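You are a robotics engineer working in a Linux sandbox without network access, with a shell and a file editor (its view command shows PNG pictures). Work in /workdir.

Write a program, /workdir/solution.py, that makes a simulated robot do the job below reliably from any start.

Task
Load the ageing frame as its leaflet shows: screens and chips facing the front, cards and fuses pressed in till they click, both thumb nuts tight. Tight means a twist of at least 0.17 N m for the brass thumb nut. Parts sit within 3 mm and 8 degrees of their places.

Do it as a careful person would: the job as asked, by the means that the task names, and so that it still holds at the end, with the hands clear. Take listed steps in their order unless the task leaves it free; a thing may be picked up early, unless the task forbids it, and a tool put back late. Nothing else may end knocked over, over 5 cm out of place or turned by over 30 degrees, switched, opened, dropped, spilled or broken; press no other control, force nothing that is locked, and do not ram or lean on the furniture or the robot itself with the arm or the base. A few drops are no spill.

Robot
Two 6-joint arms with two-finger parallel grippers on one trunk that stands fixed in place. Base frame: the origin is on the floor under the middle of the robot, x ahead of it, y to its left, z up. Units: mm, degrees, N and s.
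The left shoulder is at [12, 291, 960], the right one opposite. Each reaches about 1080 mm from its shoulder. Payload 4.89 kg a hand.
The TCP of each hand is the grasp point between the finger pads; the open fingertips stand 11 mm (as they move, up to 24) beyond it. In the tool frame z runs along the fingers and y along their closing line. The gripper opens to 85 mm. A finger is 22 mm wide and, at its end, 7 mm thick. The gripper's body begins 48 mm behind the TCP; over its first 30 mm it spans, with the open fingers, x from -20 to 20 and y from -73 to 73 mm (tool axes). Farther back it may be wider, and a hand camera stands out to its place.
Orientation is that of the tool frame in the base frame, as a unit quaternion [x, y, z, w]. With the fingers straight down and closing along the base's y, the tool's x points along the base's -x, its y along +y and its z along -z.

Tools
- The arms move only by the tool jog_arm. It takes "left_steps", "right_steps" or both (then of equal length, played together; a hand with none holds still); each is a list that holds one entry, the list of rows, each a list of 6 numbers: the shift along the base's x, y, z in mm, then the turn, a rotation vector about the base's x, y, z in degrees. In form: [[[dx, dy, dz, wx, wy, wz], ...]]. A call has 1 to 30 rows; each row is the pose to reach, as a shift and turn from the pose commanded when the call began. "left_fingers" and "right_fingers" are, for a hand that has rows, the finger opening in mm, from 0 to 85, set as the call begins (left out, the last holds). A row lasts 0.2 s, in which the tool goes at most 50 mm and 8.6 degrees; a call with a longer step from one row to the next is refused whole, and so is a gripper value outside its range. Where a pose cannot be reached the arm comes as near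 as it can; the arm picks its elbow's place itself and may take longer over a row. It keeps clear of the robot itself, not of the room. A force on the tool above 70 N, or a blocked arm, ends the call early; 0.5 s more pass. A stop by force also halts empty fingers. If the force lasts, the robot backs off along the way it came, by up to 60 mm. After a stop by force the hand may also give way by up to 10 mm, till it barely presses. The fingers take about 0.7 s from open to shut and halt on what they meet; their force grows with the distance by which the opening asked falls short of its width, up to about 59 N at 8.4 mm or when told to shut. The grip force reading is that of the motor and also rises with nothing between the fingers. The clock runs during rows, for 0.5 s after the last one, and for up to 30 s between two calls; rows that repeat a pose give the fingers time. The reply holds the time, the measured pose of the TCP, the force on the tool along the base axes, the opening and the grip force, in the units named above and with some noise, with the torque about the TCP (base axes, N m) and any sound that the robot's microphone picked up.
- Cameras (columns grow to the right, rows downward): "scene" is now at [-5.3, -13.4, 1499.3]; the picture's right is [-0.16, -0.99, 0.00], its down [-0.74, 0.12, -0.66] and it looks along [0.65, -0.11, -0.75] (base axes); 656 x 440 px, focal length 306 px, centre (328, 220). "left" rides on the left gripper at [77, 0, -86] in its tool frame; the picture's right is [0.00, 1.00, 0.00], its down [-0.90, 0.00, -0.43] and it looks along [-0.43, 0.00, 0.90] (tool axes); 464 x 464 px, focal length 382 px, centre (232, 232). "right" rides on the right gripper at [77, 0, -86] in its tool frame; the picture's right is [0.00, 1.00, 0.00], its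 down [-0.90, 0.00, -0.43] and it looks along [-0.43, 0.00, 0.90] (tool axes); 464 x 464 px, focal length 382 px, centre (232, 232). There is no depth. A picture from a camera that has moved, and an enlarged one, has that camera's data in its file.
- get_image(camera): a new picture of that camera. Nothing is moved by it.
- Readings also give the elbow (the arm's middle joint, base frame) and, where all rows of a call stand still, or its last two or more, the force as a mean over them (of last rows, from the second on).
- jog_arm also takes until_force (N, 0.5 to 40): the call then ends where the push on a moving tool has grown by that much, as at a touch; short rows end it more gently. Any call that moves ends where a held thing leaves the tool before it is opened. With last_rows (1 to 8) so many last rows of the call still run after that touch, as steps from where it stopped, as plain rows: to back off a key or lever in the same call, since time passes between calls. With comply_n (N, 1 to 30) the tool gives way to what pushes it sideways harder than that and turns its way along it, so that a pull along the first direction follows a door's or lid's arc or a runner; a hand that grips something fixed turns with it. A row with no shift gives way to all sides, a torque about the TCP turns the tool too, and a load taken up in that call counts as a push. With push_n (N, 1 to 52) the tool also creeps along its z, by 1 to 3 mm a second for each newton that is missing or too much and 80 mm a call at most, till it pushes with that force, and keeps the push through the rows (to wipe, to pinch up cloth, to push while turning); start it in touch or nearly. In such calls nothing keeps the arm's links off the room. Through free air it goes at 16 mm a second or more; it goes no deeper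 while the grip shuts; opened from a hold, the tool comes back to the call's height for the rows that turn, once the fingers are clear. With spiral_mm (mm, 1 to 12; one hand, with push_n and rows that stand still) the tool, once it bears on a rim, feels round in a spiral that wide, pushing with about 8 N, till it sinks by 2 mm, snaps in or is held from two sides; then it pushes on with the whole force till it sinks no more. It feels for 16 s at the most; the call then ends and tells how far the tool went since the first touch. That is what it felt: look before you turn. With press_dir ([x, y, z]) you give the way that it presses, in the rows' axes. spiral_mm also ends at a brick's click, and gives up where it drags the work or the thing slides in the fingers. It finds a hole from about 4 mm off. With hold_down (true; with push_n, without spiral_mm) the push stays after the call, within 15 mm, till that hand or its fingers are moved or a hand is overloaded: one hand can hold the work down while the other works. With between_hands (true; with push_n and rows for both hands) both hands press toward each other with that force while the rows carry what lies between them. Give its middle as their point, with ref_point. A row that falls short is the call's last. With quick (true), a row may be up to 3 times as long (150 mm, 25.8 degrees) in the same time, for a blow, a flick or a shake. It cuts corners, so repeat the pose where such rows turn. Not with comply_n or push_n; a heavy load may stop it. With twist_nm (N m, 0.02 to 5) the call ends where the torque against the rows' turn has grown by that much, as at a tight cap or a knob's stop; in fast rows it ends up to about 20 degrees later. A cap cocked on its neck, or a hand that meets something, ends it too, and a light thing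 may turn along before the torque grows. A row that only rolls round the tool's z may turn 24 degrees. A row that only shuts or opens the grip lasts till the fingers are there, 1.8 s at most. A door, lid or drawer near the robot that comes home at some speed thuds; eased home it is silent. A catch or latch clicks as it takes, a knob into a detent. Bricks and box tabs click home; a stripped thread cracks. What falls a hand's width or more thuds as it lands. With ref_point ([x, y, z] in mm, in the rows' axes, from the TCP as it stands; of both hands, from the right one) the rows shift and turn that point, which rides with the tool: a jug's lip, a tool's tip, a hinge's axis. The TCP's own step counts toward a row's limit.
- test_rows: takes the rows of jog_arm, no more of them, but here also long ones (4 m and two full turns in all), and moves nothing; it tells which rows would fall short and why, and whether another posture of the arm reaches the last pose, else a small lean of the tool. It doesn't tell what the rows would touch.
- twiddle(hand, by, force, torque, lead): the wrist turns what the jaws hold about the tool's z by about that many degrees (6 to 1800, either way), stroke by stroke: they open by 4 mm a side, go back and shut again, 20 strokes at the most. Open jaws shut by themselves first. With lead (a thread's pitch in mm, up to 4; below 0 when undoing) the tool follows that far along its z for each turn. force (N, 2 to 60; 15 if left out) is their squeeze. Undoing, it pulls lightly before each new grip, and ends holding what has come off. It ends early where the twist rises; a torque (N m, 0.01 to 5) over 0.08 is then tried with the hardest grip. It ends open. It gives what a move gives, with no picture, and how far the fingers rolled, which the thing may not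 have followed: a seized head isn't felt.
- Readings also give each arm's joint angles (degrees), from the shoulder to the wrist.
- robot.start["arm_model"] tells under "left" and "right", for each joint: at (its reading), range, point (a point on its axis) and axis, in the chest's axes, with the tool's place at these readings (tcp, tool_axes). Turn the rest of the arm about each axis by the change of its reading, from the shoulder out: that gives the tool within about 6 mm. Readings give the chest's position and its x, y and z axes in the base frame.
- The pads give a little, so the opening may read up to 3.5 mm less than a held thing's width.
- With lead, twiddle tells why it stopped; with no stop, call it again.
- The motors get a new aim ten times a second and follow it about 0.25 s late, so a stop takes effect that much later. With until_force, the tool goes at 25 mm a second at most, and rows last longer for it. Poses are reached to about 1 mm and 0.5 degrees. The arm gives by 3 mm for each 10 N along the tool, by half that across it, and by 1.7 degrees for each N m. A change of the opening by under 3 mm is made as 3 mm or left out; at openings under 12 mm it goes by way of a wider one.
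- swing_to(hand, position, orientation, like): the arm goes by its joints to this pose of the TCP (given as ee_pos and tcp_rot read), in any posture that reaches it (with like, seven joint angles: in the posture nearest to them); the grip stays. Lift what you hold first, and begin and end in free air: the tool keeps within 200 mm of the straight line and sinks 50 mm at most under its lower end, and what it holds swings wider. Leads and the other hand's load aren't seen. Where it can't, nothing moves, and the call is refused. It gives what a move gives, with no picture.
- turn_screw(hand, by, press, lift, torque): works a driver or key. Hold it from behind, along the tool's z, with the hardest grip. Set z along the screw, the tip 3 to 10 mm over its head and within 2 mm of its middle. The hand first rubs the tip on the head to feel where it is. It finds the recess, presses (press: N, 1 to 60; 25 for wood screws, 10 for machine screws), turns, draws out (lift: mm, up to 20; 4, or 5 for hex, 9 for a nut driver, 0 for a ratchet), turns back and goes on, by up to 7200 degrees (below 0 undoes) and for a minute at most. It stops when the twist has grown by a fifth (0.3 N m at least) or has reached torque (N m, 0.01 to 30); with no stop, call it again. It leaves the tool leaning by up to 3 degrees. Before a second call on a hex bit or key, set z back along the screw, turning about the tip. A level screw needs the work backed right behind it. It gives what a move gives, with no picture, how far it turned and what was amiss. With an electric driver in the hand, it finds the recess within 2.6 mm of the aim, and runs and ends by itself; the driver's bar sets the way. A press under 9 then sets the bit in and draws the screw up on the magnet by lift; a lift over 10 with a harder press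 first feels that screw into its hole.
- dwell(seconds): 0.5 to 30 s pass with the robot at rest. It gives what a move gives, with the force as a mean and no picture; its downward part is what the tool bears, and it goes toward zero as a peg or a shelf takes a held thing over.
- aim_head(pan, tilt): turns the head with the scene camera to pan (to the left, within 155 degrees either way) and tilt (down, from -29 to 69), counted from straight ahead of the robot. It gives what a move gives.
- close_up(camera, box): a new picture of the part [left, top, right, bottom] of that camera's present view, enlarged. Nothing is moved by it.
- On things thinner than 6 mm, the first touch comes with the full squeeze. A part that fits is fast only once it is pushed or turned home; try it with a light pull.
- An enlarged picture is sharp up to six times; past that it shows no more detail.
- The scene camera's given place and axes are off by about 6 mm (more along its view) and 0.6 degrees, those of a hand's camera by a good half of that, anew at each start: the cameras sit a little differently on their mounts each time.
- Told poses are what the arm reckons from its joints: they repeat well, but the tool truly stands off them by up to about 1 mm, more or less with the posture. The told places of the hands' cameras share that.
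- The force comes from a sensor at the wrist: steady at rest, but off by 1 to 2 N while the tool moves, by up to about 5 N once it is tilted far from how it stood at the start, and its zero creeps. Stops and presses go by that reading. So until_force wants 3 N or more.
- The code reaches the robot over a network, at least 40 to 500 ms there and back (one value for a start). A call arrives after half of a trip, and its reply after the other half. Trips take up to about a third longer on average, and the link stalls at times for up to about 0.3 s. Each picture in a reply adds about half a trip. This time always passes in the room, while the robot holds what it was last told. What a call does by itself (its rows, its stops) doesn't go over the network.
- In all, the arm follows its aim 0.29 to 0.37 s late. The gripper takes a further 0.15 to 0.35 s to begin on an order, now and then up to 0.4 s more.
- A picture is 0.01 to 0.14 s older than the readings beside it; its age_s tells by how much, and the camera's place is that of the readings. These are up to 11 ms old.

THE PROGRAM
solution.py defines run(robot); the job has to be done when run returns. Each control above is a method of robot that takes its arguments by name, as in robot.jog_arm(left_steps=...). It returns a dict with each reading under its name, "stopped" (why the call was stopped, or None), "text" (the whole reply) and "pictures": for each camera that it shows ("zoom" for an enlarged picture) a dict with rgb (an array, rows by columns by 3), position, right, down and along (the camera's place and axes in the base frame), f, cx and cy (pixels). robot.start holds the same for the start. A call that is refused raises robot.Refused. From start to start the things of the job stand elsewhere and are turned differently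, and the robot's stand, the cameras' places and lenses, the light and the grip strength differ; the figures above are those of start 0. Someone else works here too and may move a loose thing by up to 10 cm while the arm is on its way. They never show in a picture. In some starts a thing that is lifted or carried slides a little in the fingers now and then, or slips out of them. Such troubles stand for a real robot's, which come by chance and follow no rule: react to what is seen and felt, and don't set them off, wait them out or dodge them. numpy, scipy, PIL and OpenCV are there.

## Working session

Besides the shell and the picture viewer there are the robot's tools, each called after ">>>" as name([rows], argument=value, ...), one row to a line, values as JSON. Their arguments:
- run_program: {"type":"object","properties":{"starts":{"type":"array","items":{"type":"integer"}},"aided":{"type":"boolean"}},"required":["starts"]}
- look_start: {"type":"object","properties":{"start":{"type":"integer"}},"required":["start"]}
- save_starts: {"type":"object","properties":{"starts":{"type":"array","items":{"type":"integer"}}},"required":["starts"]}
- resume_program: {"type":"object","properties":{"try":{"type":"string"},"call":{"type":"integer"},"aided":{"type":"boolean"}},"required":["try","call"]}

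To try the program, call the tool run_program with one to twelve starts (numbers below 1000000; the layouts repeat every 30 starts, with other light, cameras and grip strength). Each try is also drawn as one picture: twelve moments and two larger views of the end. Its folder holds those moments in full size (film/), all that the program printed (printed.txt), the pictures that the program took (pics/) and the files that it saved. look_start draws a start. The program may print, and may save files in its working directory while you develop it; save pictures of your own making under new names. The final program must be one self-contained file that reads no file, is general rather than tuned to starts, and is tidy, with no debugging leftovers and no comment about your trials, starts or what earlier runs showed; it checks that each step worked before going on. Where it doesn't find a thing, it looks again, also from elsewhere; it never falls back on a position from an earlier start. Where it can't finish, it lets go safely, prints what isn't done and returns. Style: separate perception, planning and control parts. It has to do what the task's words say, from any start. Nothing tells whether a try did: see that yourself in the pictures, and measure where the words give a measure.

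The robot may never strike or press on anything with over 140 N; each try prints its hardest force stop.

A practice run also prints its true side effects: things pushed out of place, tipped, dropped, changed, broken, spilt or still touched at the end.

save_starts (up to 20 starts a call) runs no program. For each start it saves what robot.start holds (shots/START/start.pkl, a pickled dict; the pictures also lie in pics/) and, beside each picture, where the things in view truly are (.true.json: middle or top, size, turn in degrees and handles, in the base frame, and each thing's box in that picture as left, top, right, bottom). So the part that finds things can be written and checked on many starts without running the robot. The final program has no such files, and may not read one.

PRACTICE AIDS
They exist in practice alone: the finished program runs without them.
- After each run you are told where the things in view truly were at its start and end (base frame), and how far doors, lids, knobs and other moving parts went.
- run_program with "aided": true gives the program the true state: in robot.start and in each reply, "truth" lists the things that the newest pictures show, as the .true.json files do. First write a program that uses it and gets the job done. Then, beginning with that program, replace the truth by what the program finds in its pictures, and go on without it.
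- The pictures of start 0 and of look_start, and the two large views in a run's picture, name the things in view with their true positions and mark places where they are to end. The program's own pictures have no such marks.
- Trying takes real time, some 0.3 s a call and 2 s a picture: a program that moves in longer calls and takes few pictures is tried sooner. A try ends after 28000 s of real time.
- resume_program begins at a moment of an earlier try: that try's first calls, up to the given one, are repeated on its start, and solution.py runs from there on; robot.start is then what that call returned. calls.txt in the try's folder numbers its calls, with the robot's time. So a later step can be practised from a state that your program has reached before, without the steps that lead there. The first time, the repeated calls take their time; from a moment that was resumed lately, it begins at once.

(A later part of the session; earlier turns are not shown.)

```bash
cd /workdir && cat src/74_station.py src/70_control.py
```

```text
class Station:
    """The robot at the bench: it takes its hands about, and keeps what is known of the bench up to date."""

    def __init__(self, robot):
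        self.link = Link(robot)
        self.arms = [Arm(self.link, side) for side in ("right", "left")]
        self.scene = Camera(self.link, "scene", self.arms)
        self.cameras = {arm: Camera(self.link, arm.side, self.arms, arm) for arm in self.arms}
        self.bench = self.planner = None

    def travel(self, arm, pose, opening=None, load=(), but=(), stride=45.0):
        """Takes a hand to a pose, over whatever is in the way; a load is carried low. Tells whether it arrived."""
        carrying = hand_solids(arm.width) + list(load) + ([] if opening is None else hand_solids(opening))
        obstacles = self.bench.obstacles(but, unknown=True) if self.bench else []
        route = find_route(arm.chain, arm.pose, pose, carrying, obstacles, BENCH_HEIGHT + (0 if load else 70))
        if route is None:
            log('NO ROUTE', arm.side, pose[:3, 3])  #dev
            return False
        up, across, down = paced(route[0], 20.0), paced(route[1], stride), paced(route[2], 20.0)
        if opening and clearance(carried(arm.pose, hand_solids(opening)), obstacles) < 10 and opening > arm.width + 3:
            return arm.follow(up) and arm.follow(across + across[-1:] + down, opening)
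        return arm.follow(up + up[-1:] + across + across[-1:] + down, opening)

    def park(self, arms):
        for arm in arms:
            pose = shift(380, np.copysign(400, arm.chain.points[0, 1]), 1100) @ FINGERS_DOWN
            if length(step_between(arm.pose, pose)) > 10 and not self.travel(arm, pose):
                arm.move(raised(arm.pose, 80), 15)
                self.travel(arm, pose)

    def call_up(self, arm):
        """Makes an arm ready for work, with the other one out of its way."""
        self.park([other for other in self.arms if other is not arm])
        if self.cameras[arm].mount is None:
            fit = self.calibrate(arm, self.socket_views(arm), (1, 1, 0.7, 0.15))
            arm.bias = self.bench.frame @ inverse(fit.pose)

    def socket_views(self, arm):
        """Pictures of the frame's sockets from several sides."""
        camera, frame, views = self.cameras[arm], self.bench.frame, []
        for x, spin, least_lean, distance in ((-70, 0, 0, 200), (80, 0, 0, 200), (6, 90, 0, 250), (6, 180, 25, 210),
                                              (-70, 180, 0, 200), (80, 180, 0, 200)):
            for lean in range(least_lean, 41, 10):
                pose = viewpoint(arm.chain, camera.seat, carry(frame, (x, 43, 0)), yaw_of(frame) + spin, lean, distance)
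                if arm.chain.solve(pose) is not None and self.travel(arm, pose, WIDE_OPEN):
                    views.append(camera.look())
                    break
        return views

    def calibrate(self, arm, views, frame_spread):
        """Finds the place of an arm's camera, and the frame as that arm reckons."""
        hiding = carried(self.bench.frame, STUDS) + [solid for thing in self.bench.things for solid in thing.solids()]
        fit, self.cameras[arm].mount = calibrate_on_frame(views, self.bench.frame, frame_spread, (4, 0.5), hiding)
        log('calibrated', arm.side, fit.pose[:3, 3], yaw_of(fit.pose), fit.values, fit.support)  #dev
        return fit

    def feel_top(self, arm, spot):
        """Height of a surface, by a light touch with the shut fingers; None if it isn't near where it was seen."""
        tool = spot @ FINGERS_DOWN @ shift(z=-tip_reach(0))
        if not self.travel(arm, raised(tool, 40), 0):
            return None
        arm.set_fingers(0)
        touched = arm.feel(raised(tool, 6), 4, 4.0) or arm.feel(raised(tool, -4), 4, 1.0)
        if touched:
            arm.press(6)
        off = arm.pose[2, 3] - tool[2, 3]
        log('feel top', touched, off)  #dev
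        arm.move(raised(arm.pose, 30), 8)
        return spot[2, 3] + off if touched and abs(off) < 2.5 else None

    def set_up(self):
        """Finds the frame, first with the scene camera and then with a hand's, and calibrates both on it."""
        self.park(self.arms)
        view = self.scene.look()
        frame, score = find_frame([view], view.on_plane(view.centre, BENCH_HEIGHT + FRAME_HEIGHT), 399,
                                  range(-90, 91, 3), 3.0)
        view = self.scene.look(carry(frame, FRAME_BODY), 1.25)
        rough, score = find_frame([view], frame[:3, 3], 24, yaw_of(frame) + np.arange(-4, 4.1), 1.5)
        log('frame', rough[:3, 3], yaw_of(rough), score)  #dev
        if score < 0.5:
            raise Trouble("the frame wasn't found")
        self.bench = bench = Bench(rough)
        self.planner = Planner(bench, self.arms)
        views = self.socket_views(self.arms[0])
        bench.frame, _ = find_frame(views, rough[:3, 3], 39, yaw_of(rough) + np.arange(-2, 2.1), 1.5)
        fit = self.calibrate(self.arms[0], views, (10, 10, 3, 1.5))
        if fit.support < 0.6:
            raise Trouble("the frame's sockets weren't made out")
        bench.frame = fit.pose
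        top = self.feel_top(self.arms[0], bench.frame @ shift(0, -45))
        if top is not None:
            bench.frame = raised(bench.frame, top - bench.frame[2, 3])
            bench.frame = self.calibrate(self.arms[0], views, (3, 3, 0.05, 1.0)).pose
        apart = (bench.frame - rough)[:3, 3] @ view.told[:3, :3]
        _, self.scene.mount = calibrate_on_frame([view], bench.frame, (0.01,) * 4, (6, 0.6),
                                                 carried(bench.frame, STUDS), apart)

    def survey(self):
        """Finds the loose parts anew with the scene camera, and those that it misses with a hand's."""
        self.park(self.arms)
        bench = self.bench
        view = self.scene.look(carry(bench.ground, bench.AREA), tiles=2)
        if bench.leaflet is None:
            bench.leaflet = find_leaflet(view, bench)
        bench.update(view, [kind for kind in KINDS if kind is not FUSE])
        if bench.fuse_rack is None:
            self.locate_fuse_rack(view)
        bench.update(view, [FUSE])
        self.search(view)
        bench.surveyed = True

    def locate_fuse_rack(self, view):
        """Looks closely at the places where the scene camera shows something like the fuses' rack."""
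        bench = self.bench
        for rough in fuse_rack_candidates(view, bench):
            views = []
            for spins in ((0, 180), (90, -90)):
                camera = self.look_at(rough[:3, 3], 230, spins)
                if camera:
                    views.append(camera.look())
            fit, holders = refine_fuse_rack(views, rough, bench.obstacles())
            log('rack', bench.local(fit.pose[:3, 3]), fit.values, fit.support, holders)  #dev
            if fit.support + 0.1 * holders > 1.0:
                bench.fuse_rack = fit.pose
                return

    def look_at(self, point, distance, spins=(0, 90, -90, 180)):
        """Brings a hand's camera to bear on a point, and gives that camera, or None."""
        seats = {arm: camera.seat for arm, camera in self.cameras.items()}
        for arm, pose in self.planner.lookouts(point, distance, spins, seats):
            self.call_up(arm)
            if self.travel(arm, pose, WIDE_OPEN):
                return self.cameras[arm]
        return None

    def search(self, overview):
        """Follows up what an overview shows, then looks over the bench with a hand's camera till no part is missing."""
        bench = self.bench
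        self.follow_up(overview)
        spots = list(carry(bench.ground, box((-260, -20, 220), (-110, 110), [0])))
        if bench.last_loss is not None:
            spots = sorted(spots + [np.r_[bench.last_loss[:2], bench.height]], key=lambda spot: length(spot - bench.last_loss))
        for spins, spot in itertools.product(((0, 90, -90, 180), (180, -90, 90)), spots):
            if not bench.missing():
                break
            log('search', [kind.name for kind in bench.missing()], bench.local(spot))  #dev
            camera = self.look_at(spot, 380, spins)
            if camera:
                view = camera.look(tiles=2)
                bench.update(view, bench.missing())
                self.follow_up(view)

    def follow_up(self, view):
        """Studies the parts that have just turned up, and then any patch of a missing part's colour."""
        bench = self.bench
        near = bench.frame[:3, 3] if bench.last_loss is None else bench.last_loss
        for thing in [thing for thing in bench.things if thing.doubtful and thing.kind is not FUSE]:
            self.study(thing)
        for kind in bench.missing():
            for spot in sorted(traces(view, kind, bench), key=lambda spot: length(spot - near))[:3]:
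                thing = Thing(kind, shift(*spot - kind.centre))
                log('trace', kind.name, bench.local(spot))  #dev
                if kind in bench.missing() and not bench.is_decoy(thing):
                    bench.things.append(thing)
                    self.study(thing)

    def study(self, thing):
        """Looks at a part from several sides till its pose is beyond doubt, whichever way it lies."""
        bench, kind = self.bench, thing.kind
        views, fit = [], Fit(None, thing.pose)
        for spins in ((0, 180), (90, -90), (180, 0), (-90, 90)):
            pose = fit.pose if fit.support > 0.6 else thing.pose
            spot, reach = carry(pose, kind.centre), kind.span + 25
            camera = self.look_at(spot, 380 if kind is BAR else 215, spins)
            if camera is None:
                continue
            views.append(camera.look(surroundings(Thing(kind, pose), 20) if fit.support > 0.6
                                     else spot + reach * np.r_[np.eye(3), -np.eye(3)]))
            if len(views) > 1:
                fit = any_pose(views, kind, pose, bench.obstacles([thing]), bench.of_colour(kind.cue, thing))
                log('study', kind.name, len(views), show(self, fit.pose), fit.support, fit.count, truth_off(self, Thing(kind, fit.pose)))  #dev
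            if fit.support > (0.95 if len(views) == 2 else 0.8) or len(views) == 3 and not fit.count:
                break
        if fit.support > 0.6:
            thing.pose, thing.views, thing.doubtful = bench.settled(kind, fit.pose), views, False
        else:
            bench.dismiss(thing)

    def inspect(self, camera, thing):
        """Takes a close picture of a part and corrects its pose by it. Tells whether it lies as was thought."""
        bench, kind = self.bench, thing.kind
        view = camera.look(surroundings(thing, 16))
        hiding = bench.obstacles([thing])
        fit = resting_pose([view], kind, thing.pose, hiding)
        log('inspect', kind.name, len(thing.views), show(self, fit.pose), 'moved', step_between(thing.pose, fit.pose), fit.support, fit.count)  #dev
        if fit.support < 0.45 and fit.count > 20:
            bench.lose(thing)
            bench.update(camera.look(tiles=2))
            return False
        if thing.views:
            together = resting_pose([view] + thing.views, kind, thing.pose, hiding)
            log('  together', step_between(thing.pose, together.pose), together.support, together.count)  #dev
            thing.doubtful = together.support < 0.75 * fit.support or length(carry(fit.pose, kind.middle) - thing.middle) > 2
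            fit = together
        else:
            thing.doubtful = fit.support < 0.88
        if thing.doubtful:
            thing.views = []
        else:
            thing.pose = bench.settled(kind, fit.pose)
            bench.note_holder(thing)
        return not thing.doubtful

    def check_seat(self, camera, thing):
        """Fits a part, in a new close picture, near the pose where it should sit."""
        return seated_pose(camera.look(surroundings(thing, 16)), thing.kind, thing.pose, self.bench.obstacles([thing]))

    def review(self, seats):
        """Looks the filled seats over, closely where there is a doubt. Empties those whose part is out of place."""
        bench = self.bench
        self.park(self.arms)
        overview = self.scene.look(bench.over_frame, 1.1)
        for seat in seats:
            thing = seat.thing
            fit = seated_pose(overview, thing.kind, thing.pose, bench.obstacles([thing]))
            log('review', seat.name, step_between(thing.pose, fit.pose), fit.support, fit.count, bench.agreement(overview, thing))  #dev
            for spins in ((0, 180), (90, -90), (180, 0)):
                if fit.support > 0.45 and sits_at(thing.pose, fit.pose):
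                    break
                camera = self.look_at(thing.middle, 220, spins)
                if camera:
                    fit = self.check_seat(camera, thing)
                    log('  closely', step_between(thing.pose, fit.pose), fit.support, fit.count)  #dev
            if fit.count > 20 and not (fit.support > 0.45 and sits_at(thing.pose, fit.pose)):
                print(f"{seat.name}: it is out of place")
                seat.thing = None
                bench.lose(thing)
# ======================================================================================================
# Control
# ======================================================================================================

class Trouble(Exception):
    """Something that the job can't get past."""


class Link:
    """The robot's controls, with its newest readings. clicked tells that a catch was heard to take, and still holds."""

    def __init__(self, robot):
        self.robot, self.readings = robot, dict(robot.start)
        self.clicked = False

    def call(self, control, **arguments):
        reply = getattr(self.robot, control)(**arguments)
        self.readings.update(reply)
        heard = " ".join(line for line in reply["text"].splitlines() if line.startswith("heard"))
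        for sound in re.findall("snap|click|pop", heard):
            self.clicked = sound != "pop"
        return reply


class Arm:
    """One arm. bias corrects its told poses, so that both arms agree on where the frame is."""

    RUN_UP = np.array([3.0, 3.0, 3.0, 1.2, 1.2, 1.2])

    def __init__(self, link, side):
        self.link, self.side = link, side
        self.chain = Chain(link.readings, side)
        self.bias = np.eye(4)
        self.bumps = 0

    def reading(self, name):
        return np.array(self.link.readings[f"{self.side}_{name}"], float)

    @property
    def pose(self):
        pose = shift(*self.reading("ee_pos"))
        pose[:3, :3] = Rotation.from_quat(self.reading("tcp_rot")).as_matrix()
        return self.bias @ pose

    @property
    def width(self):
        return float(self.reading("grip_width"))

    def solids(self):
        joints = self.reading("joint angles")[self.chain.used]
        return carried(self.pose, hand_solids(self.width)) + self.chain.solids(joints)

    def play(self, poses, opening=None, **options):
        """Runs through poses, one row each, and gives the last reply."""
        if opening is not None:
            options[f"{self.side}_fingers"] = round(float(np.clip(opening, 0, WIDE_OPEN)), 1)
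        origin = self.pose
        for first in range(0, len(poses), 30):
            part = poses[first:first + 30]
            rows = [step_between(origin, pose).round(3).tolist() for pose in part]
            reply = self.link.call("jog_arm", **{f"{self.side}_steps": [rows]}, **options)
            origin = part[-1]
            if reply["stopped"] or length(step_between(self.pose, origin)) > 20:
                break
        return reply

    def follow(self, poses, opening=None):
        """Runs through poses in free air. Tells whether it arrived."""
        reply = self.play(poses + poses[-1:], opening)
        self.bumps += bool(reply["stopped"])
        if reply["stopped"] and self.bumps > 3:
            raise Trouble("the arm keeps running into something")
        return not reply["stopped"] and length(step_between(self.pose, poses[-1])) < 5.0

    def move(self, pose, stride, opening=None):
        return self.follow(paced([self.pose, pose], stride), opening)

    def settle(self, pose):
        """Comes to a pose as exactly as it can.

        The arm skips or rounds very short steps, so it takes a run-up; and it stops with some scatter, so that later
        misses are made up for only in part.
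        """
        for share in (1, 1 / 2, 1 / 3):
            aim = stepped(self.pose, share * step_between(self.pose, pose))
            self.follow(paced([self.pose, stepped(aim, self.RUN_UP)], 8.0) + [aim])
            miss = step_between(self.pose, pose)
            log('settle', miss)  #dev
            if length(miss[:2]) < 0.3 and length(miss[3:]) < 0.4:
                break

    def feel(self, pose, force, stride):
        """Moves straight to a pose, but stops at a touch. Tells whether it was stopped."""
        return bool(self.play(paced([self.pose, pose], stride), until_force=force)["stopped"])

    def shove(self, force, travel):
        """Pushes straight down till the force is reached, on something that may give by so much.

        The arm gives more along the tool than across it, so its aim leans a little the way of the tool.
        """
        along = self.pose[:3, 2]
        way = -Z - 0.5 * along * along[2]
        self.feel(shift(*way / -way[2] * (max(travel, 0) + force / 2 + 4)) @ self.pose, force, force / 16)

    def press(self, force, **options):
        """Pushes straight down with a force. The push stays till ease is called."""
        self.play([self.pose] * 4, push_n=force, press_dir=[0, 0, -1], **options)

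    def ease(self):
        """Takes a push back."""
        for _ in range(3):
            if self.reading("ft_force")[2] > 5.0:
                self.press(2)

    def twiddle(self, by, torque, lead):
        return self.link.call("twiddle", hand=self.side, by=by, force=20, torque=torque, lead=lead)

    def set_fingers(self, opening):
        self.play([self.pose], opening)
        return self.width


class Camera:
    """The scene camera, or the one on an arm. mount corrects its told place."""

    def __init__(self, link, name, arms, arm=None):
        self.link, self.name, self.arms, self.arm = link, name, arms, arm
        self.whole = View(link.readings["pictures"][name])
        self.seat = inverse(arm.pose) @ self.whole.told if arm else self.whole.told
        self.mount = None

    def look(self, points=None, margin=1.0, tiles=1):
        """A new picture. With points it is enlarged round them; it may be put together from tiles x tiles."""
        pose = self.arm.pose @ self.seat if self.arm else self.seat
        size, zoom, middle = self.whole.size, 1.0, self.whole.centre
        if points is not None:
            pixels = self.whole.project(points, pose if self.mount is None else pose @ self.mount) + 0.5
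            zoom = min(6.0 / tiles, float(np.min(size / (margin * np.ptp(pixels, axis=0) + 1))))
            middle = (pixels.min(0) + pixels.max(0)) / 2
        if max(zoom, 1.0) * tiles < 1.15:
            picture = self.link.call("get_image", camera=self.name)["pictures"][self.name]
        else:
            extent = size / max(zoom, 1.0)
            corner = np.clip(middle - extent / 2, 0, size - extent)
            boxes = [np.r_[corner + extent * cell / tiles, corner + extent * np.add(cell, 1) / tiles]
                     for cell in itertools.product(range(tiles), repeat=2)]
            picture = stitched([self.link.call("close_up", camera=self.name, box=each.round(3).tolist())
                                ["pictures"]["zoom"] for each in boxes])
        return View(picture, self.mount, [solid for arm in self.arms for solid in arm.solids()],
                    self.arm.bias if self.arm else None)
```

```bash
cd /workdir && cat src/76_trip.py
```

```text
class Mishap(Exception):
    """A move went wrong, or doesn't suit any more; the job looks again and plans anew."""


class Trip:
    """Carries out one move: takes the part, brings it to its target and leaves it there."""

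    TIGHT = 0.25
    FUSE_CREEP = 0.6
    RETRY_SHIFTS = ((0, 0), (0.7, 0), (0, 0), (0, 0.9), (0, -0.9), (-0.9, 0))

    def __init__(self, station, move):
        self.station, self.bench, self.planner = station, station.bench, station.planner
        self.thing, self.kind, self.arm, self.grip = move.thing, move.thing.kind, move.arm, move.grip
        self.target, self.seat, self.makeshift = move.target, move.seat, move.makeshift
        self.camera = station.cameras[self.arm]
        self.held = None

    def run(self):
        self.station.call_up(self.arm)
        self.sight()
        origin = self.thing.pose
        try:
            self.take()
            if self.seat and self.set_in():
                self.let_go()
                self.confirm()
            elif self.seat or not self.put_down(self.target):
                self.put_down(origin)
                self.fail("it didn't go in")
        finally:
            if self.held is not None:
                self.abandon()

    def fail(self, reason):
        self.thing.failed.append(self.grip)
        raise Mishap(reason)

    def go_to_sighting(self, pose):
        place, opening = self.planner.sighting(self.arm, pose @ self.grip.pose, self.kind)
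        return self.station.travel(self.arm, place, opening or self.grip.opening)

    def sight(self):
        """Looks at the part from near its grip, and makes sure that the grip still suits."""
        if not self.go_to_sighting(self.thing.pose):
            self.fail("there is no way to it")
        if not self.station.inspect(self.camera, self.thing):
            raise Mishap("it doesn't lie as it was last seen")
        obstacles = self.bench.obstacles([self.thing], unknown=True)
        pose = raised(self.thing.pose, 0.4 * self.grip.by_touch)
        if self.planner.holding_cost(self.arm, self.grip, pose, obstacles) == np.inf:
            raise Mishap("the grip doesn't suit")

    def take(self):
        arm, grip, thing = self.arm, self.grip, self.thing
        tool = thing.pose @ grip.pose
        if not self.station.travel(arm, over(tool, 30), grip.opening):
            self.fail("there is no way to it")
        arm.settle(over(tool, 30))
        thing.views = []
        for height, stride in ((6, 4.0), (-2.5 * grip.by_touch, 1.0)):
            if arm.feel(over(arm.pose, over(tool, height)[2, 3] - arm.pose[2, 3]), 4, stride):
                break
        short = arm.pose[2, 3] - tool[2, 3]
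        gripped = short < 1.5 and grip.least_width < arm.set_fingers(0) < grip.width + 2.0
        slack = inverse(arm.pose) @ tool
        log('take', short, arm.width, slack[:3, 3], rotvec_of(slack))  #dev
        if not gripped:
            self.let_go()
            thing.doubtful = True
            self.fail("the fingers didn't get hold of it")
        self.held = nudge(np.r_[slack[:3, 3], rotvec_of(slack)] * (1, 0, 1, 0, 1, 0)) @ inverse(grip.pose)
        self.lift(14)

    @property
    def part(self):
        """The held part's pose."""
        return self.arm.pose @ self.held

    def height_over(self, pose):
        return self.part[2, 3] - pose[2, 3]

    def lift(self, height):
        self.arm.ease()
        self.arm.move(raised(self.arm.pose, height), 4)
        self.check_hold()

    def check_hold(self):
        if self.arm.width < self.grip.least_width:
            self.thing.pose = self.part
            self.bench.lose(self.thing)
            self.held = None
            self.arm.ease()
            self.arm.move(raised(self.arm.pose, 40), 10, self.grip.opening)
            raise Mishap("it slipped out of the fingers")

    def hover_height(self, pose, entry):
        """The least height over a pose at which the hand and the part have room to move sideways."""
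        solids = hand_solids(self.arm.width) + carried(self.held, self.kind.bulk)
        obstacles = self.bench.obstacles([self.thing])
        for height in entry + np.arange(8, 60, 6):
            if clearance(carried(raised(pose, height) @ inverse(self.held), solids), obstacles) >= 6.0:
                return height
        return entry + 8

    def bring(self, pose, height):
        """Carries the part to a height over a pose. Tells whether it arrived."""
        tool = raised(pose, height) @ inverse(self.held)
        arrived = (length(step_between(self.arm.pose, tool)) < 6
                   or self.station.travel(self.arm, tool, stride=35, load=carried(self.held, self.kind.bulk),
                                          but=[self.thing]))
        self.check_hold()
        return arrived

    def look_in_hand(self):
        """Measures how the part sits in the fingers. Gives the hand's picture."""
        arm, thing = self.arm, self.thing
        thing.pose = self.part
        points = surroundings(thing, 14)
        views = [self.camera.look(points), self.station.scene.look(points, 1.3)]
        fit = held_pose(views, self.kind, arm.pose, self.held, self.grip.width, self.bench.obstacles([thing]))
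        log('in hand', fit.values, fit.support, fit.count, 'truth', truth_off(self.station, thing))  #dev
        if fit.support > 0.4:
            thing.pose, self.held = fit.pose, inverse(arm.pose) @ fit.pose
        return views[0]

    def approach(self, pose, entry):
        """Lines the part up over a pose and lowers it till it touches. Tells whether it got there."""
        arm, bench = self.arm, self.bench
        hover = self.hover_height(pose, entry)
        if not self.bring(pose, hover):
            return False
        view = self.look_in_hand()
        if self.kind is FUSE or self.kind in CARDS:
            frame = frame_as_seen(view, bench.frame, [each for thing in bench.things for each in thing.solids()])
            log('frame as seen', frame.values, frame.support, frame.count)  #dev
            if frame.support > 0.7 and frame.count > 40:
                pose = frame.pose @ inverse(bench.frame) @ pose
        arm.settle(raised(pose, hover) @ inverse(self.held))
        log('above', show(self.station, self.part))  #dev
        for height, stride in ((entry + 2.5, 3.0), (-3.0, 1.0)):
            if arm.feel(raised(arm.pose, height - self.height_over(pose)), 4, stride):
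                break
        log('contact', show(self.station, self.part))  #dev
        self.check_hold()
        return True

    def back_out(self, pose, entry):
        self.lift(max(self.hover_height(pose, entry) - self.height_over(pose), 3.0))

    def lies_at(self, pose, height):
        """Whether a new look shows the held part in line with a pose, and no higher over it than this."""
        self.look_in_hand()
        off = step_between(pose, self.part)
        log('lies at', off)  #dev
        return length(off[:2]) < 2.5 and -2.5 < off[2] < height and length(off[3:]) < 6.0

    @property
    def clicked(self):
        return self.station.link.clicked

    def set_in(self):
        """Brings the part home in its seat. Tells whether it went in.

        Under the hard push that a fuse needs the hand creeps away from the shoulder, so it starts a little short.
        """
        drive = self.push_in if self.seat.clicks else self.screw_down if self.kind is NUT else self.slip_in
        inward = -turn(Z * self.arm.chain.bearing(self.target[:3, 3]))[:3, :2]
        self.station.link.clicked = False
        for aside in np.add(self.RETRY_SHIFTS, (self.FUSE_CREEP * (self.kind is FUSE), 0)):
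            if self.approach(shift(*inward @ aside) @ self.target, self.seat.entry):
                if drive(self.target, self.seat.entry):
                    return True
            self.back_out(self.target, self.seat.entry)
        return False

    def push_in(self, pose, entry):
        """Pushes a card or a fuse into its socket. Tells whether it is in, with or without its click."""
        arm = self.arm
        for force, highest in ((12, entry + 3.0), (26, entry + 0.3), (40, entry)):
            if not self.clicked and self.height_over(pose) < highest:
                arm.shove(force, self.height_over(pose))
                log('push', force, show(self.station, self.part))  #dev
        arm.ease()
        log('eased', show(self.station, self.part))  #dev
        self.check_hold()
        return self.clicked or (self.height_over(pose) < entry - 2.5 and self.lies_at(pose, entry - 2.5))

    def find_opening(self, pose, entry):
        """If the part bears on the rim of its hole or slot: pushes lightly, and then feels round for it."""
        for options in ({}, {"spiral_mm": 2.5}):
            if entry - 2.5 < self.height_over(pose) < entry + 3.0:
                self.arm.press(10, **options)
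                self.arm.ease()
                log('opening', options, show(self.station, self.part))  #dev
                self.check_hold()

    def slip_in(self, pose, entry):
        """Lets a part down onto its pins or into its slot. Tells whether it is down."""
        self.find_opening(pose, entry)
        if self.height_over(pose) > 1.5:
            self.arm.feel(raised(self.arm.pose, -3 - self.height_over(pose)), 8, 1.0)
            log('deeper', show(self.station, self.part))  #dev
            self.check_hold()
        return self.lies_at(pose, 2.0)

    def screw_down(self, pose, entry):
        """Runs a nut down its stud. Tells whether it is tight; if it isn't, it is in the fingers again."""
        arm = self.arm
        self.find_opening(pose, entry)
        height = self.height_over(pose)
        if height > entry - 2.5:
            return False
        for _ in range(6):
            reply = arm.twiddle(1800, self.TIGHT, THREAD_PITCH)
            height = max(height - THREAD_PITCH * reply["fingers rolled"] / 360, 0.0)
            log('twiddle', reply['stopped'], height, show(self.station, self.part))  #dev
            if "torque asked for" in (reply["stopped"] or "") and height < 2.5:
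                return True
            if self.height_over(pose) > height + 1.5:
                arm.feel(raised(arm.pose, height - self.height_over(pose)), 5, 2.0)
        for _ in range(4):
            arm.twiddle(-1800, 2 * self.TIGHT, -THREAD_PITCH)
            if arm.width < self.grip.width + 2.5:
                return False
        self.let_go()
        raise Trouble("a thumb nut neither tightens nor comes off")

    def put_down(self, pose):
        """Leaves the part at a rest, or where it came from. Tells whether it did."""
        thing, kind = self.thing, self.kind
        entry = HOLDER_DEPTHS[kind] if stands_in_holder(kind, pose) and not self.makeshift else 0.0
        for _ in range(3):
            if self.approach(pose, max(entry, 4.0)) and (self.slip_in(pose, entry) if entry else True):
                thing.pose = self.bench.settled(kind, self.part)
                as_planned = self.height_over(pose) < 1.5 and not self.makeshift
                thing.doubtful = not as_planned or thing.lies and (kind is not FUSE or self.seat is not None)
                thing.failed = thing.failed if self.seat else []
                self.let_go()
                return True
            self.back_out(pose, entry)
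        return False

    def abandon(self):
        """Sets the part down on whatever is under it."""
        self.arm.ease()
        self.arm.feel(raised(self.arm.pose, self.bench.height - 2 - self.part[2, 3]), 5, 3.0)
        self.thing.pose, self.thing.doubtful = self.part, True
        self.let_go()

    def let_go(self):
        self.arm.ease()
        self.arm.set_fingers(self.grip.opening)
        self.held = None
        self.arm.move(over(self.arm.pose, 25), 6)

    def press_home(self):
        """Presses on the part's top with the shut fingers till it clicks. Tells whether it is home."""
        arm, pose = self.arm, self.thing.pose @ shift(z=self.kind.height)
        grip = self.planner.press_grip(arm, self.thing, [pose])
        if grip is None or not self.station.travel(arm, raised(pose, 20) @ grip.pose, 0):
            return False
        arm.settle(raised(pose, 15) @ grip.pose)
        home = (self.target @ shift(z=self.kind.height) @ grip.pose)[2, 3]
        if arm.feel(raised(arm.pose, home - 2 - arm.pose[2, 3]), 5, 1.5):
            for force in (26, 40, 40):
                if not self.clicked:
                    arm.shove(force, 5.0)
            arm.ease()
        proud = arm.pose[2, 3] - home
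        log('pressed home', self.clicked, proud)  #dev
        arm.move(raised(arm.pose, 25), 6)
        return self.clicked or abs(proud) < 1.0

    def confirm(self):
        """Looks whether the part sits in its seat, and presses it home if it hasn't clicked yet."""
        thing = self.thing
        thing.pose = self.target
        self.go_to_sighting(self.target)
        fit = self.station.check_seat(self.camera, thing)
        off = step_between(self.target, fit.pose)
        log('seated', show(self.station, fit.pose), fit.support, truth_near(self.station, thing))  #dev
        unclicked = self.seat.clicks and not self.clicked
        if fit.support < (0.72 if unclicked else 0.45):
            self.bench.lose(thing)
            raise Mishap("it isn't in its seat")
        thing.pose = fit.pose
        if not (sits_at(raised(self.target, off[2]), fit.pose) and self.press_home() if unclicked
                else sits_at(self.target, fit.pose)):
            self.fail("it doesn't sit right")
        thing.pose, thing.fitted, self.seat.thing = self.target, True, thing
```

```bash
cd /workdir && cat src/20_kit.py; for s in 42 47; do echo == $s; grep -h "DROP\|DONE\|FAILED\|MISHAP" runs/027_start$s/log.txt | cut -c1-130; done
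```

```text
# ======================================================================================================
# The kit and the gripper
# ======================================================================================================
# A part's origin is the middle of its underside as it stands in the frame: x to the right, y to the back.
# The frame's origin is the middle of its top face.

BENCH_HEIGHT = 740.0
FRAME_HEIGHT = 28.0
FRAME_HALF = (146.0, 93.0)
CARD_ROW, FUSE_ROW = 63.3, 23.2
PATTERN_COLUMN = -87.75
CHANNEL_COLUMNS = (-31.8, 12.2, 56.2, 100.2)
SOCKET_HEIGHT = 7.0
STUD_COLUMNS = (-133.0, 133.0)
STUD_SHOULDER, STUD_TOP, THREAD_PITCH = 42.0, 61.0, 1.0
CRADLE_PLACES = ((68.0, -21.0), (-68.0, -21.0), (68.0, -69.0), (-68.0, -69.0))
PEG_OFFSET, PEG_HEIGHT = 54.0, 8.0
CRADLE_SLOT_X, CRADLE_SLOT_FLOOR, CRADLE_TOP = -8.0, 6.0, 16.0
RACK_FLOOR = 4.0

SOCKETS = ([block(PATTERN_COLUMN, CARD_ROW, 59.6, 9.0, (0, SOCKET_HEIGHT))]
           + [block(x, CARD_ROW, 41.4, 9.0, (0, SOCKET_HEIGHT)) for x in CHANNEL_COLUMNS]
           + [block(x, FUSE_ROW, 24.0, 11.5, (0, SOCKET_HEIGHT)) for x in CHANNEL_COLUMNS])
STUDS = ([block(x, CARD_ROW, 12, 12, (0, STUD_SHOULDER)) for x in STUD_COLUMNS]
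         + [block(x, CARD_ROW, 6, 6, (0, STUD_TOP)) for x in STUD_COLUMNS])
PEGS = [block(x + side * PEG_OFFSET, y, 6, 6, (0, PEG_HEIGHT)) for x, y in CRADLE_PLACES for side in (-1, 1)]
FRAME_BODY = block(0, 0, 2 * FRAME_HALF[0], 2 * FRAME_HALF[1], (-FRAME_HEIGHT, 0))

FUSE_HOLDERS, FUSE_IN_HOLDER = (-51.0, -17.0, 17.0, 51.0), 4.7
FUSE_RACK_TOP = block(0, 0, 29.4, 139.4, (RACK_FLOOR - 0.5, RACK_FLOOR))
FUSE_RACK_HOLDERS = [block(0, y, 24, 11.5, (0, 11.7)) for y in FUSE_HOLDERS]
FUSE_RACK_SCREWS = [cylinder(0, y, 3.6, (RACK_FLOOR, RACK_FLOOR + 1), 10) for y in (-64, 64)]
FUSE_RACK = ([block(0, 0, 30, 140, (0, RACK_FLOOR))] + FUSE_RACK_HOLDERS
             + [block(0, y, 6, 6, (0, RACK_FLOOR + 1.5)) for y in (-64, 64)])
LEAFLET_WIDTH, LEAFLET_LEAN = 420.0, 28.0
LEAFLET_SHEET = carry(turn(X * -LEAFLET_LEAN), block(0, 1, LEAFLET_WIDTH, 2, (0, 300)))
LEAFLET = [carry(turn(X * -LEAFLET_LEAN), block(0, 17, LEAFLET_WIDTH + 8, 40, (0, 305))),
           block(0, 100, LEAFLET_WIDTH + 8, 200, (0, 3))]


class Kind:
    """A kind of part.

    coloured holds its solids in the cue's colour, of which the first few (badge) show nothing else; plain holds
    its other solids. front and back hold light and dark patches on those faces. Turned half round its twin axis,
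    it looks nearly the same.
    """

    def __init__(self, name, cue, count, coloured, plain=(), badge=None, bulk=None, period=360.0, twin_axis=None,
                 front=None, back=None):
        self.name, self.cue, self.count, self.period = name, cue, count, period
        self.coloured, self.plain, self.front, self.back = list(coloured), list(plain), front or {}, back or {}
        self.badge = self.coloured[:badge]
        self.bulk = bulk or self.coloured + self.plain
        self.spots = np.concatenate([filling(solid) for solid in self.badge])
        self.middle = (self.spots.min(0) + self.spots.max(0)) / 2
        self.height = float(np.concatenate(self.bulk)[:, 2].max())
        self.twin = None if twin_axis is None else shift(*self.middle) @ turn(180 * twin_axis) @ shift(*-self.middle)
        self.skins = {cue: skin(self.coloured, 50), "dark": skin(self.plain[:1], 80)} if front else {cue: skin(self.coloured, 110)}
        points, areas = self.skins[cue]
        self.centre = np.average(points, axis=0, weights=np.linalg.norm(areas, axis=1))
        self.size = float(np.sqrt(np.linalg.norm(areas, axis=1).sum() / 2))
        self.span = float(np.linalg.norm(np.concatenate(self.bulk) - self.centre, axis=1).max())

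    def lying(self, on_front):
        """Its pose when it lies on its front or its back, round the origin."""
        attitude = turn(X * (90.0 if on_front else -90.0))
        points = carry(attitude, np.concatenate(self.bulk))
        return shift(*-(points.min(0) + points.max(0))[:2] / 2, -points[:, 2].min()) @ attitude

    def model(self, eye):
        """What an eye at this point of the part's frame can make out, by cue."""
        patches = {} if abs(eye[1]) < 0.2 * length(eye) else self.front if eye[1] < 0 else self.back
        return {self.cue: self.coloured, **patches}


def card_kind(name, cue, count, width):
    """A card has a thick head; its board shows its colour above the contacts and to either side of them."""
    head = block(0, 0, width, 7.8, (33.8, 44))
    board = [block(0, 0, width, 1.8, (7, 34.5))] + [block(side * (width / 2 - 1), 0, 2, 1.8, (0, 8)) for side in (-1, 1)]
    return Kind(name, cue, count, [chamfered(head, 0.7)] + board, badge=1, period=180.0, twin_axis=Z,
                bulk=[head, block(0, 0, width, 1.8, (0, 34))])


PATTERN_CARD = card_kind("blue pattern card", "blue", 1, 52.0)
DRIVER_CARD = card_kind("green driver card", "green", 4, 34.0)
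CARD_CHIP = block(0, 0, 11, 1.8, (15, 25))
FUSE_BODY = block(0, 0, 19, 5.2, (6.9, 19.1))
FUSE_BLADES = [block(x, 0, 5.2, 0.8, (0, 6.9)) for x in (-4.6, 4.6)]
FUSE = Kind("fuse", "purple", 4, [chamfered(FUSE_BODY, 0.45)], FUSE_BLADES, bulk=[FUSE_BODY] + FUSE_BLADES,
            period=180.0, twin_axis=Y)
BAR = Kind("clamp bar", "red", 1, [block(0, 0, 286, 16, (0, 8))], period=180.0, twin_axis=X)
NUT = Kind("thumb nut", "brass", 2, [cylinder(0, 0, 11.9, (4, 14), 14)], bulk=[block(0, 0, 22, 22, (0, 14))],
           period=360.0 / 14, twin_axis=X)
CRADLE = Kind("cradle", "brown", 4, [block(0, 0, 122, 20, (0, 5)), box((-46, 30), (-10, 10), (4, CRADLE_TOP))],
              [box((33, 47), (-10, -2.5), (5, 52))], twin_axis=Z)
DISPLAY = Kind("display", "red", 4, [box((-32.8, -20.7), (-1.3, -1.1), (48, 60))],
               [block(0, 0, 65.6, 2.3, (0, 48.5)), box((32.8, 50.5), (-1, 1), (14, 43))],
               front={"dark": [box((-33, 32.4), (-1.2, -1.1), (0.7, 48))]},
               back={"dark": [box((-32.5, 32.3), (1.1, 1.2), (0.4, 48.2))],
                     "light": [box((-18.6, -8.4), (1.1, 1.2), (21.8, 32)), box((6.4, 32.3), (1.1, 1.2), (21.5, 45.5))]})
KINDS = (PATTERN_CARD, DRIVER_CARD, FUSE, BAR, NUT, CRADLE, DISPLAY)
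CARDS = (PATTERN_CARD, DRIVER_CARD)
DISPLAY_ON_SIDE = shift(30, 0, 32.8) @ turn(Y * -90.0)

# The piece of rack that a card or a display stands in, in the part's frame.
HOLDERS = {PATTERN_CARD: [block(0, 0, 64, 36, (-RACK_FLOOR, 0)), block(0, 0, 60, 9, (0, 8))],
           DRIVER_CARD: [block(0, 0, 64, 36, (-RACK_FLOOR, 0)), block(0, 0, 42, 9, (0, 8))],
           DISPLAY: [block(0, 0, 80, 34, (-RACK_FLOOR, 0)), block(0, 0, 76, 10, (0, 10))]}
HOLDER_DEPTHS = {PATTERN_CARD: 8.0, DRIVER_CARD: 8.0, DISPLAY: 10.0, FUSE: 6.6}


class Seat:
    """A part's place in the frame. entry is how far above it the part first meets its socket or pin."""

    def __init__(self, name, kind, place, entry):
        self.name, self.kind, self.place, self.entry = name, kind, shift(*place), entry
        self.clicks = kind is FUSE or kind in CARDS
        self.thing = None

    def poses(self, frame):
        spins = {FUSE: (0, 180), BAR: (0, 180), NUT: range(0, 360, 45)}.get(self.kind, (0,))
        return [frame @ self.place @ turn(Z * spin) for spin in spins]


def leaflet_steps():
    """The seats, in the leaflet's order."""
    channels = list(enumerate(CHANNEL_COLUMNS, 1))
    places = list(enumerate(CRADLE_PLACES, 1))
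    return ([Seat("pattern card", PATTERN_CARD, (PATTERN_COLUMN, CARD_ROW, 0), SOCKET_HEIGHT)]
            + [Seat(f"driver card {k}", DRIVER_CARD, (x, CARD_ROW, 0), SOCKET_HEIGHT) for k, x in channels]
            + [Seat(f"fuse {k}", FUSE, (x, FUSE_ROW, 0.4), SOCKET_HEIGHT - 0.4) for k, x in channels]
            + [Seat("clamp bar", BAR, (0, CARD_ROW, 44.5), 16.0)]
            + [Seat(f"thumb nut {k}", NUT, (x, CARD_ROW, 53.0), 10.0) for k, x in enumerate(STUD_COLUMNS, 1)]
            + [Seat(f"cradle {k}", CRADLE, (x, y, 0), PEG_HEIGHT) for k, (x, y) in places]
            + [Seat(f"display {k}", DISPLAY, (x + CRADLE_SLOT_X, y, CRADLE_SLOT_FLOOR), CRADLE_TOP - CRADLE_SLOT_FLOOR)
               for k, (x, y) in places])


FINGERS_DOWN = turn(Y * 180.0)
CAMERA_ON_TOOL = shift(77.0, 0, -86.0) @ turn(Y * -25.5) @ turn(Z * 90.0)
WIDE_OPEN = 85.0


def tip_reach(opening):
    """How far the fingertips stand beyond the TCP."""
    return float(np.interp(opening, (0, 20, 30, 40, 50, 60, 72, 85), (24, 24, 23.4, 22.5, 21.1, 19, 15.7, 11)))


def finger_solids(opening):
    tip, inner = tip_reach(opening), opening / 2
    return [box((-half, half), (side * (inner + near), side * (inner + far)), (tip - back, tip - front))
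            for side in (-1, 1)
            for half, near, far, front, back in ((11, 0, 7.5, 0, 38), (7.5, 7, 14, 5, 40), (14, 0, 31, 38, 56))]


def hand_solids(opening):
    """Boxes round the fingers, their links, the gripper's body, its camera and the wrist, in the tool's frame."""
    tip = tip_reach(opening)
    links = min(opening / 2 + 46, 76)
    return finger_solids(opening) + [
        block(0, 0, 39, 2 * links, (tip - 74, tip - 54)), block(0, 0, 39, 2 * max(links, 66), (-100, tip - 74)),
        block(0, 0, 78, 78, (-200, -82)), block(0, 0, 100, 100, (-300, -200)),
        box((-58, -30), (-20, 20), (-108, -68)), box((36, 102), (-15, 15), (-125, -82))]
== 42
[43 95s] DROP blue pattern card 10 [-55.86  74.52  63.49   0.51   0.17   0.28]
[46 100s] MISHAP pattern card it slipped out of the fingers
[100 241s] DONE pattern card
[112 264s] DROP green driver card 13 [-31.55  63.03  69.06   0.04  -0.26   0.03]
[115 268s] MISHAP driver card 1 it slipped out of the fingers
[134 327s] MISHAP driver card 1 the fingers didn't get hold of it
[206 561s] DONE driver card 1
[216 581s] DROP fuse 3 [131.05 -73.47  26.49   0.15  -0.11  -0.08]
[219 586s] MISHAP fuse 1 it slipped out of the fingers
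[252 648s] DONE fuse 1
[273 687s] DONE clamp bar
[284 708s] DROP thumb nut 3 [  56.93 -166.34   81.42   -0.      0.     45.07]
[287 714s] MISHAP thumb nut 1 it slipped out of the fingers
[336 989s] DONE thumb nut 1
[346 1009s] DROP cradle 10 [-56.    38.16  93.55   0.12  -0.11  -1.98]
[349 1014s] MISHAP cradle 1 it slipped out of the fingers
[387 1098s] DONE cradle 1
[412 1149s] DONE cradle 2
[423 1172s] DROP cradle 8 [-115.95   12.85   93.52    0.04    0.15   -2.74]
[426 1178s] MISHAP cradle 3 it slipped out of the fingers
[478 1310s] DONE cradle 3
[500 1351s] DONE cradle 4
[522 1396s] DONE display 1
[546 1441s] DONE display 2
[556 1459s] DROP display 1 [-240.39  -70.07   56.68    0.21   -0.17    0.18]
[559 1466s] MISHAP display 3 it slipped out of the fingers
[620 1628s] DONE display 3
[630 1652s] DROP display 5 [-226.52  -99.98   75.38    0.67   -0.5   164.44]
[633 1660s] MISHAP display 4 it slipped out of the fingers
[693 1822s] DONE display 4
== 47
[41 90s] DROP blue pattern card 11 [-87.89  63.25  62.17   0.11   0.1    0.25]
[44 95s] MISHAP pattern card it slipped out of the fingers
[127 339s] DONE pattern card
[139 365s] DROP green driver card 10 [-1.7  67.15 85.78  0.38  0.4  -0.26]
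[142 370s] MISHAP driver card 1 it slipped out of the fingers
[221 598s] DONE driver card 1
[232 618s] DROP fuse 1 [ 177.53 -116.2    26.39    0.11   -0.     -0.11]
[235 624s] MISHAP fuse 1 it slipped out of the fingers
[266 678s] DONE fuse 1
[288 720s] DONE clamp bar
[300 741s] DROP thumb nut 1 [ 117.7  -138.64   63.51   -0.33   -0.13   44.92]
[303 748s] MISHAP thumb nut 1 it slipped out of the fingers
[334 964s] DONE thumb nut 1
[345 986s] DROP cradle 9 [-55.71  42.27  82.71   0.06   0.05   0.87]
[348 991s] MISHAP cradle 1 it slipped out of the fingers
[425 1221s] DONE cradle 1
[447 1262s] DONE cradle 2
[459 1285s] DROP cradle 12 [ 29.45 -17.77  83.21  -0.13  -0.36  -3.39]
[462 1290s] MISHAP cradle 3 it slipped out of the fingers
[516 1429s] DONE cradle 3
[538 1480s] DONE cradle 4
[562 1526s] DONE display 1
[585 1570s] DONE display 2
[597 1592s] DROP display 4 [-206.59  -61.55   73.99    0.6    -0.25   -0.11]
[600 1598s] MISHAP display 3 it slipped out of the fingers
[649 1735s] MISHAP display 3 it didn't go in
[656 1805s] MISHAP display 3 there is no way to it
[727 1977s] DONE display 3
[739 1999s] DROP display 8 [-75.75 -68.73  73.69   0.09  -0.17   0.1 ]
[742 2004s] MISHAP display 4 it slipped out of the fingers
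[820 2226s] DONE display 4
```

```bash
cd /workdir && for s in 46 44 43 45; do echo == $s; grep -h "DROP\|DONE\|FAILED\|MISHAP" runs/027_start$s/log.txt | cut -c1-110 | head -70; done
```

```text
== 46
[43 98s] DROP blue pattern card 11 [-88.23  63.63  62.57   0.23  -0.     0.04]
[46 103s] MISHAP pattern card it slipped out of the fingers
[123 342s] DONE pattern card
[133 365s] DROP green driver card 5 [152.51  65.32  87.74   2.43   0.22  -0.  ]
[136 372s] MISHAP driver card 1 it slipped out of the fingers
[167 466s] DONE driver card 1
[179 490s] DROP fuse 6 [ 52.77 -20.44  27.1   -0.     0.04   0.14]
[182 494s] MISHAP fuse 1 it slipped out of the fingers
[237 618s] DONE fuse 1
[258 660s] DONE clamp bar
[270 682s] DROP thumb nut 6 [ 34.29 -79.31  84.72  -0.21  -0.35  59.66]
[273 688s] MISHAP thumb nut 1 it slipped out of the fingers
[324 969s] DONE thumb nut 1
[336 991s] DROP cradle 9 [-86.69  38.61  93.18  -0.    -0.04  -3.61]
[339 997s] MISHAP cradle 1 it slipped out of the fingers
[400 1184s] DONE cradle 1
[422 1229s] DONE cradle 2
[434 1252s] DROP cradle 2 [-246.41   16.16   70.39    0.03    0.11    5.12]
[437 1259s] MISHAP cradle 3 it slipped out of the fingers
[468 1322s] DONE cradle 3
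[492 1371s] DONE cradle 4
[503 1392s] DROP display 7 [-128.69  -70.44   78.9    -0.02   -0.24    0.04]
[506 1398s] MISHAP display 1 it slipped out of the fingers
[546 1512s] DONE display 1
[556 1532s] DROP display 7 [-110.14  -27.16   75.02   -0.11   -0.08    0.14]
[559 1537s] MISHAP display 2 it slipped out of the fingers
[648 1857s] DONE display 2
[669 1921s] DONE display 3
[674 1955s] FAILED display 4 no part for display 4 was found within reach
== 44
[41 95s] DROP blue pattern card 9 [-22.08  83.72  64.28   1.23   0.16   0.06]
[44 100s] MISHAP pattern card it slipped out of the fingers
[124 335s] DONE pattern card
[136 359s] DROP green driver card 8 [25.38 90.67 65.1   0.95  0.25  0.06]
[139 364s] MISHAP driver card 1 it slipped out of the fingers
[171 435s] DONE driver card 1
[184 463s] FAILED fuse 1 Traceback (most recent call last):
    try: job.fill(seat); log('DONE', seat.name)
    log('DROP', trip.kind.name, k, show(st, trip.part))
[186 467s] FAILED clamp bar Traceback (most recent call last):
    try: job.fill(seat); log('DONE', seat.name)
    log('DROP', trip.kind.name, k, show(st, trip.part))
[188 471s] FAILED thumb nut 1 Traceback (most recent call last):
    try: job.fill(seat); log('DONE', seat.name)
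    log('DROP', trip.kind.name, k, show(st, trip.part))
[190 476s] FAILED cradle 1 Traceback (most recent call last):
    try: job.fill(seat); log('DONE', seat.name)
    log('DROP', trip.kind.name, k, show(st, trip.part))
[192 479s] FAILED cradle 2 Traceback (most recent call last):
    try: job.fill(seat); log('DONE', seat.name)
    log('DROP', trip.kind.name, k, show(st, trip.part))
[194 483s] FAILED cradle 3 Traceback (most recent call last):
    try: job.fill(seat); log('DONE', seat.name)
    log('DROP', trip.kind.name, k, show(st, trip.part))
[196 486s] FAILED cradle 4 Traceback (most recent call last):
    try: job.fill(seat); log('DONE', seat.name)
    log('DROP', trip.kind.name, k, show(st, trip.part))
[198 490s] FAILED display 1 Traceback (most recent call last):
    try: job.fill(seat); log('DONE', seat.name)
    log('DROP', trip.kind.name, k, show(st, trip.part))
[200 493s] FAILED display 2 Traceback (most recent call last):
    try: job.fill(seat); log('DONE', seat.name)
    log('DROP', trip.kind.name, k, show(st, trip.part))
[202 497s] FAILED display 3 Traceback (most recent call last):
    try: job.fill(seat); log('DONE', seat.name)
    log('DROP', trip.kind.name, k, show(st, trip.part))
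[204 500s] FAILED display 4 Traceback (most recent call last):
    try: job.fill(seat); log('DONE', seat.name)
    log('DROP', trip.kind.name, k, show(st, trip.part))
== 43
[41 92s] DROP blue pattern card 4 [145.27  98.42  63.8    2.57   0.04  -0.01]
[44 98s] MISHAP pattern card it slipped out of the fingers
[100 236s] DONE pattern card
[112 260s] DROP green driver card 9 [29.99 71.17 87.04  0.98  0.04 -0.01]
[115 265s] MISHAP driver card 1 it slipped out of the fingers
[147 354s] DONE driver card 1
[163 414s] DROP fuse 6 [ 59.65 -51.66  28.71   2.2  126.07 125.95]
[166 418s] MISHAP fuse 1 it slipped out of the fingers
[361 1023s] FAILED fuse 1 fuse 1 couldn't be fitted
[385 1070s] DONE clamp bar
[396 1090s] DROP thumb nut 2 [  61.23 -140.36   81.91    0.11    0.05   45.82]
[399 1097s] MISHAP thumb nut 1 it slipped out of the fingers
[432 1318s] DONE thumb nut 1
[442 1338s] DROP cradle 7 [-159.98   95.07   93.23   -0.06    0.78  -23.24]
[445 1345s] MISHAP cradle 1 it slipped out of the fingers
[586 1686s] MISHAP cradle 1 it didn't go in
[589 1695s] MISHAP cradle 1 it doesn't lie as it was last seen
[681 1886s] MISHAP cradle 1 it didn't go in
[761 2039s] MISHAP cradle 1 it didn't go in
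[849 2195s] MISHAP cradle 1 it didn't go in
[933 2348s] MISHAP cradle 1 it didn't go in
[1015 2507s] MISHAP cradle 1 it didn't go in
[1096 2663s] MISHAP cradle 1 it didn't go in
[1173 2801s] MISHAP cradle 1 it didn't go in
[1268 2998s] MISHAP cradle 1 it didn't go in
[1347 3150s] MISHAP cradle 1 it didn't go in
[1429 3298s] MISHAP cradle 1 it didn't go in
[1515 3455s] MISHAP cradle 1 it didn't go in
[1609 3627s] MISHAP cradle 1 it didn't go in
[1609 3627s] FAILED cradle 1 cradle 1 couldn't be fitted
[1632 3675s] DONE cradle 2
[1656 3724s] DONE cradle 3
[1667 3747s] DROP cradle 10 [-68.2  -68.56  69.23  -0.11  -0.08  -0.27]
[1670 3752s] MISHAP cradle 4 it slipped out of the fingers
[1740 3932s] DONE cradle 4
[1752 3954s] DROP display 4 [-213.64 -119.43   76.94    0.98    0.02    0.35]
[1755 3960s] MISHAP display 1 it slipped out of the fingers
[1871 4236s] MISHAP display 1 it didn't go in
[1953 4404s] MISHAP display 1 it didn't go in
[2033 4568s] MISHAP display 1 it didn't go in
[2110 4723s] MISHAP display 1 it didn't go in
[2122 4756s] MISHAP display 1 it slipped out of the fingers
[2143 4831s] MISHAP display 1 the fingers didn't get hold of it
[2160 4922s] MISHAP display 1 it slipped out of the fingers
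[2206 5115s] MISHAP display 1 it slipped out of the fingers
[2322 5398s] MISHAP display 1 it didn't go in
[2324 5414s] MISHAP display 1 it doesn't lie as it was last seen
[2340 5475s] FAILED display 1 the arm keeps running into something
[2383 5604s] DONE display 2
[2405 5664s] DONE display 3
[2416 5698s] DROP display 3 [-240.35 -104.41   75.08    3.27   -0.3     0.41]
[2419 5704s] MISHAP display 4 it slipped out of the fingers
[2450 5776s] DONE display 4
== 45
[41 101s] DROP blue pattern card 5 [112.03  96.54  64.48   2.04   0.38  -0.3 ]
[44 108s] MISHAP pattern card it slipped out of the fingers
[121 364s] DONE pattern card
[131 391s] DROP green driver card 9 [-4.02 78.37 63.86 -0.27 -0.36 -0.19]
[134 396s] MISHAP driver card 1 it slipped out of the fingers
[209 640s] DONE driver card 1
[220 664s] DROP fuse 7 [25.91 -3.81 26.69  0.02  0.15 -0.19]
[223 670s] MISHAP fuse 1 it slipped out of the fingers
[254 736s] DONE fuse 1
[276 785s] DONE clamp bar
[286 809s] DROP thumb nut 13 [-133.46   63.09   81.82    0.12    0.05   89.91]
[289 814s] MISHAP thumb nut 1 it slipped out of the fingers
[321 1039s] DONE thumb nut 1
[333 1067s] DROP cradle 9 [-252.33  211.59  167.72   -0.04   -0.1   114.88]
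[336 1077s] MISHAP cradle 1 it slipped out of the fingers
[503 1378s] MISHAP cradle 1 it didn't go in
[587 1548s] MISHAP cradle 1 it didn't go in
[669 1713s] MISHAP cradle 1 it didn't go in
[750 1886s] MISHAP cradle 1 it didn't go in
[832 2056s] MISHAP cradle 1 it didn't go in
[912 2221s] MISHAP cradle 1 it didn't go in
[997 2392s] MISHAP cradle 1 it didn't go in
[1078 2556s] MISHAP cradle 1 it didn't go in
[1163 2733s] MISHAP cradle 1 it didn't go in
[1248 2910s] MISHAP cradle 1 it didn't go in
[1328 3077s] MISHAP cradle 1 it didn't go in
[1413 3269s] MISHAP cradle 1 it didn't go in
[1498 3446s] MISHAP cradle 1 it didn't go in
[1579 3612s] MISHAP cradle 1 it didn't go in
[1664 3790s] MISHAP cradle 1 it didn't go in
[1747 3956s] MISHAP cradle 1 it didn't go in
[1826 4117s] MISHAP cradle 1 it didn't go in
[1907 4306s] MISHAP cradle 1 it didn't go in
[1985 4468s] MISHAP cradle 1 it didn't go in
[1985 4468s] FAILED cradle 1 cradle 1 couldn't be fitted
[1998 4495s] DROP cradle 11 [-67.7  -20.97  82.69  -0.25   0.06  -0.13]
[2001 4501s] MISHAP cradle 2 it slipped out of the fingers
[2108 4688s] DONE cradle 2
[2130 4735s] DONE cradle 3
[2153 4785s] DONE cradle 4
[2177 4835s] DONE display 1
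[2189 4862s] DROP display 7 [-134.21  -42.3    75.79    0.03   -0.     -0.04]
[2192 4868s] MISHAP display 2 it slipped out of the fingers
[2320 5183s] MISHAP display 2 it doesn't lie as it was last seen
[2349 5257s] DONE display 2
[2430 5373s] FAILED display 3 no part for display 3 was found within reach
[2511 5495s] FAILED display 4 no part for display 4 was found within reach
```

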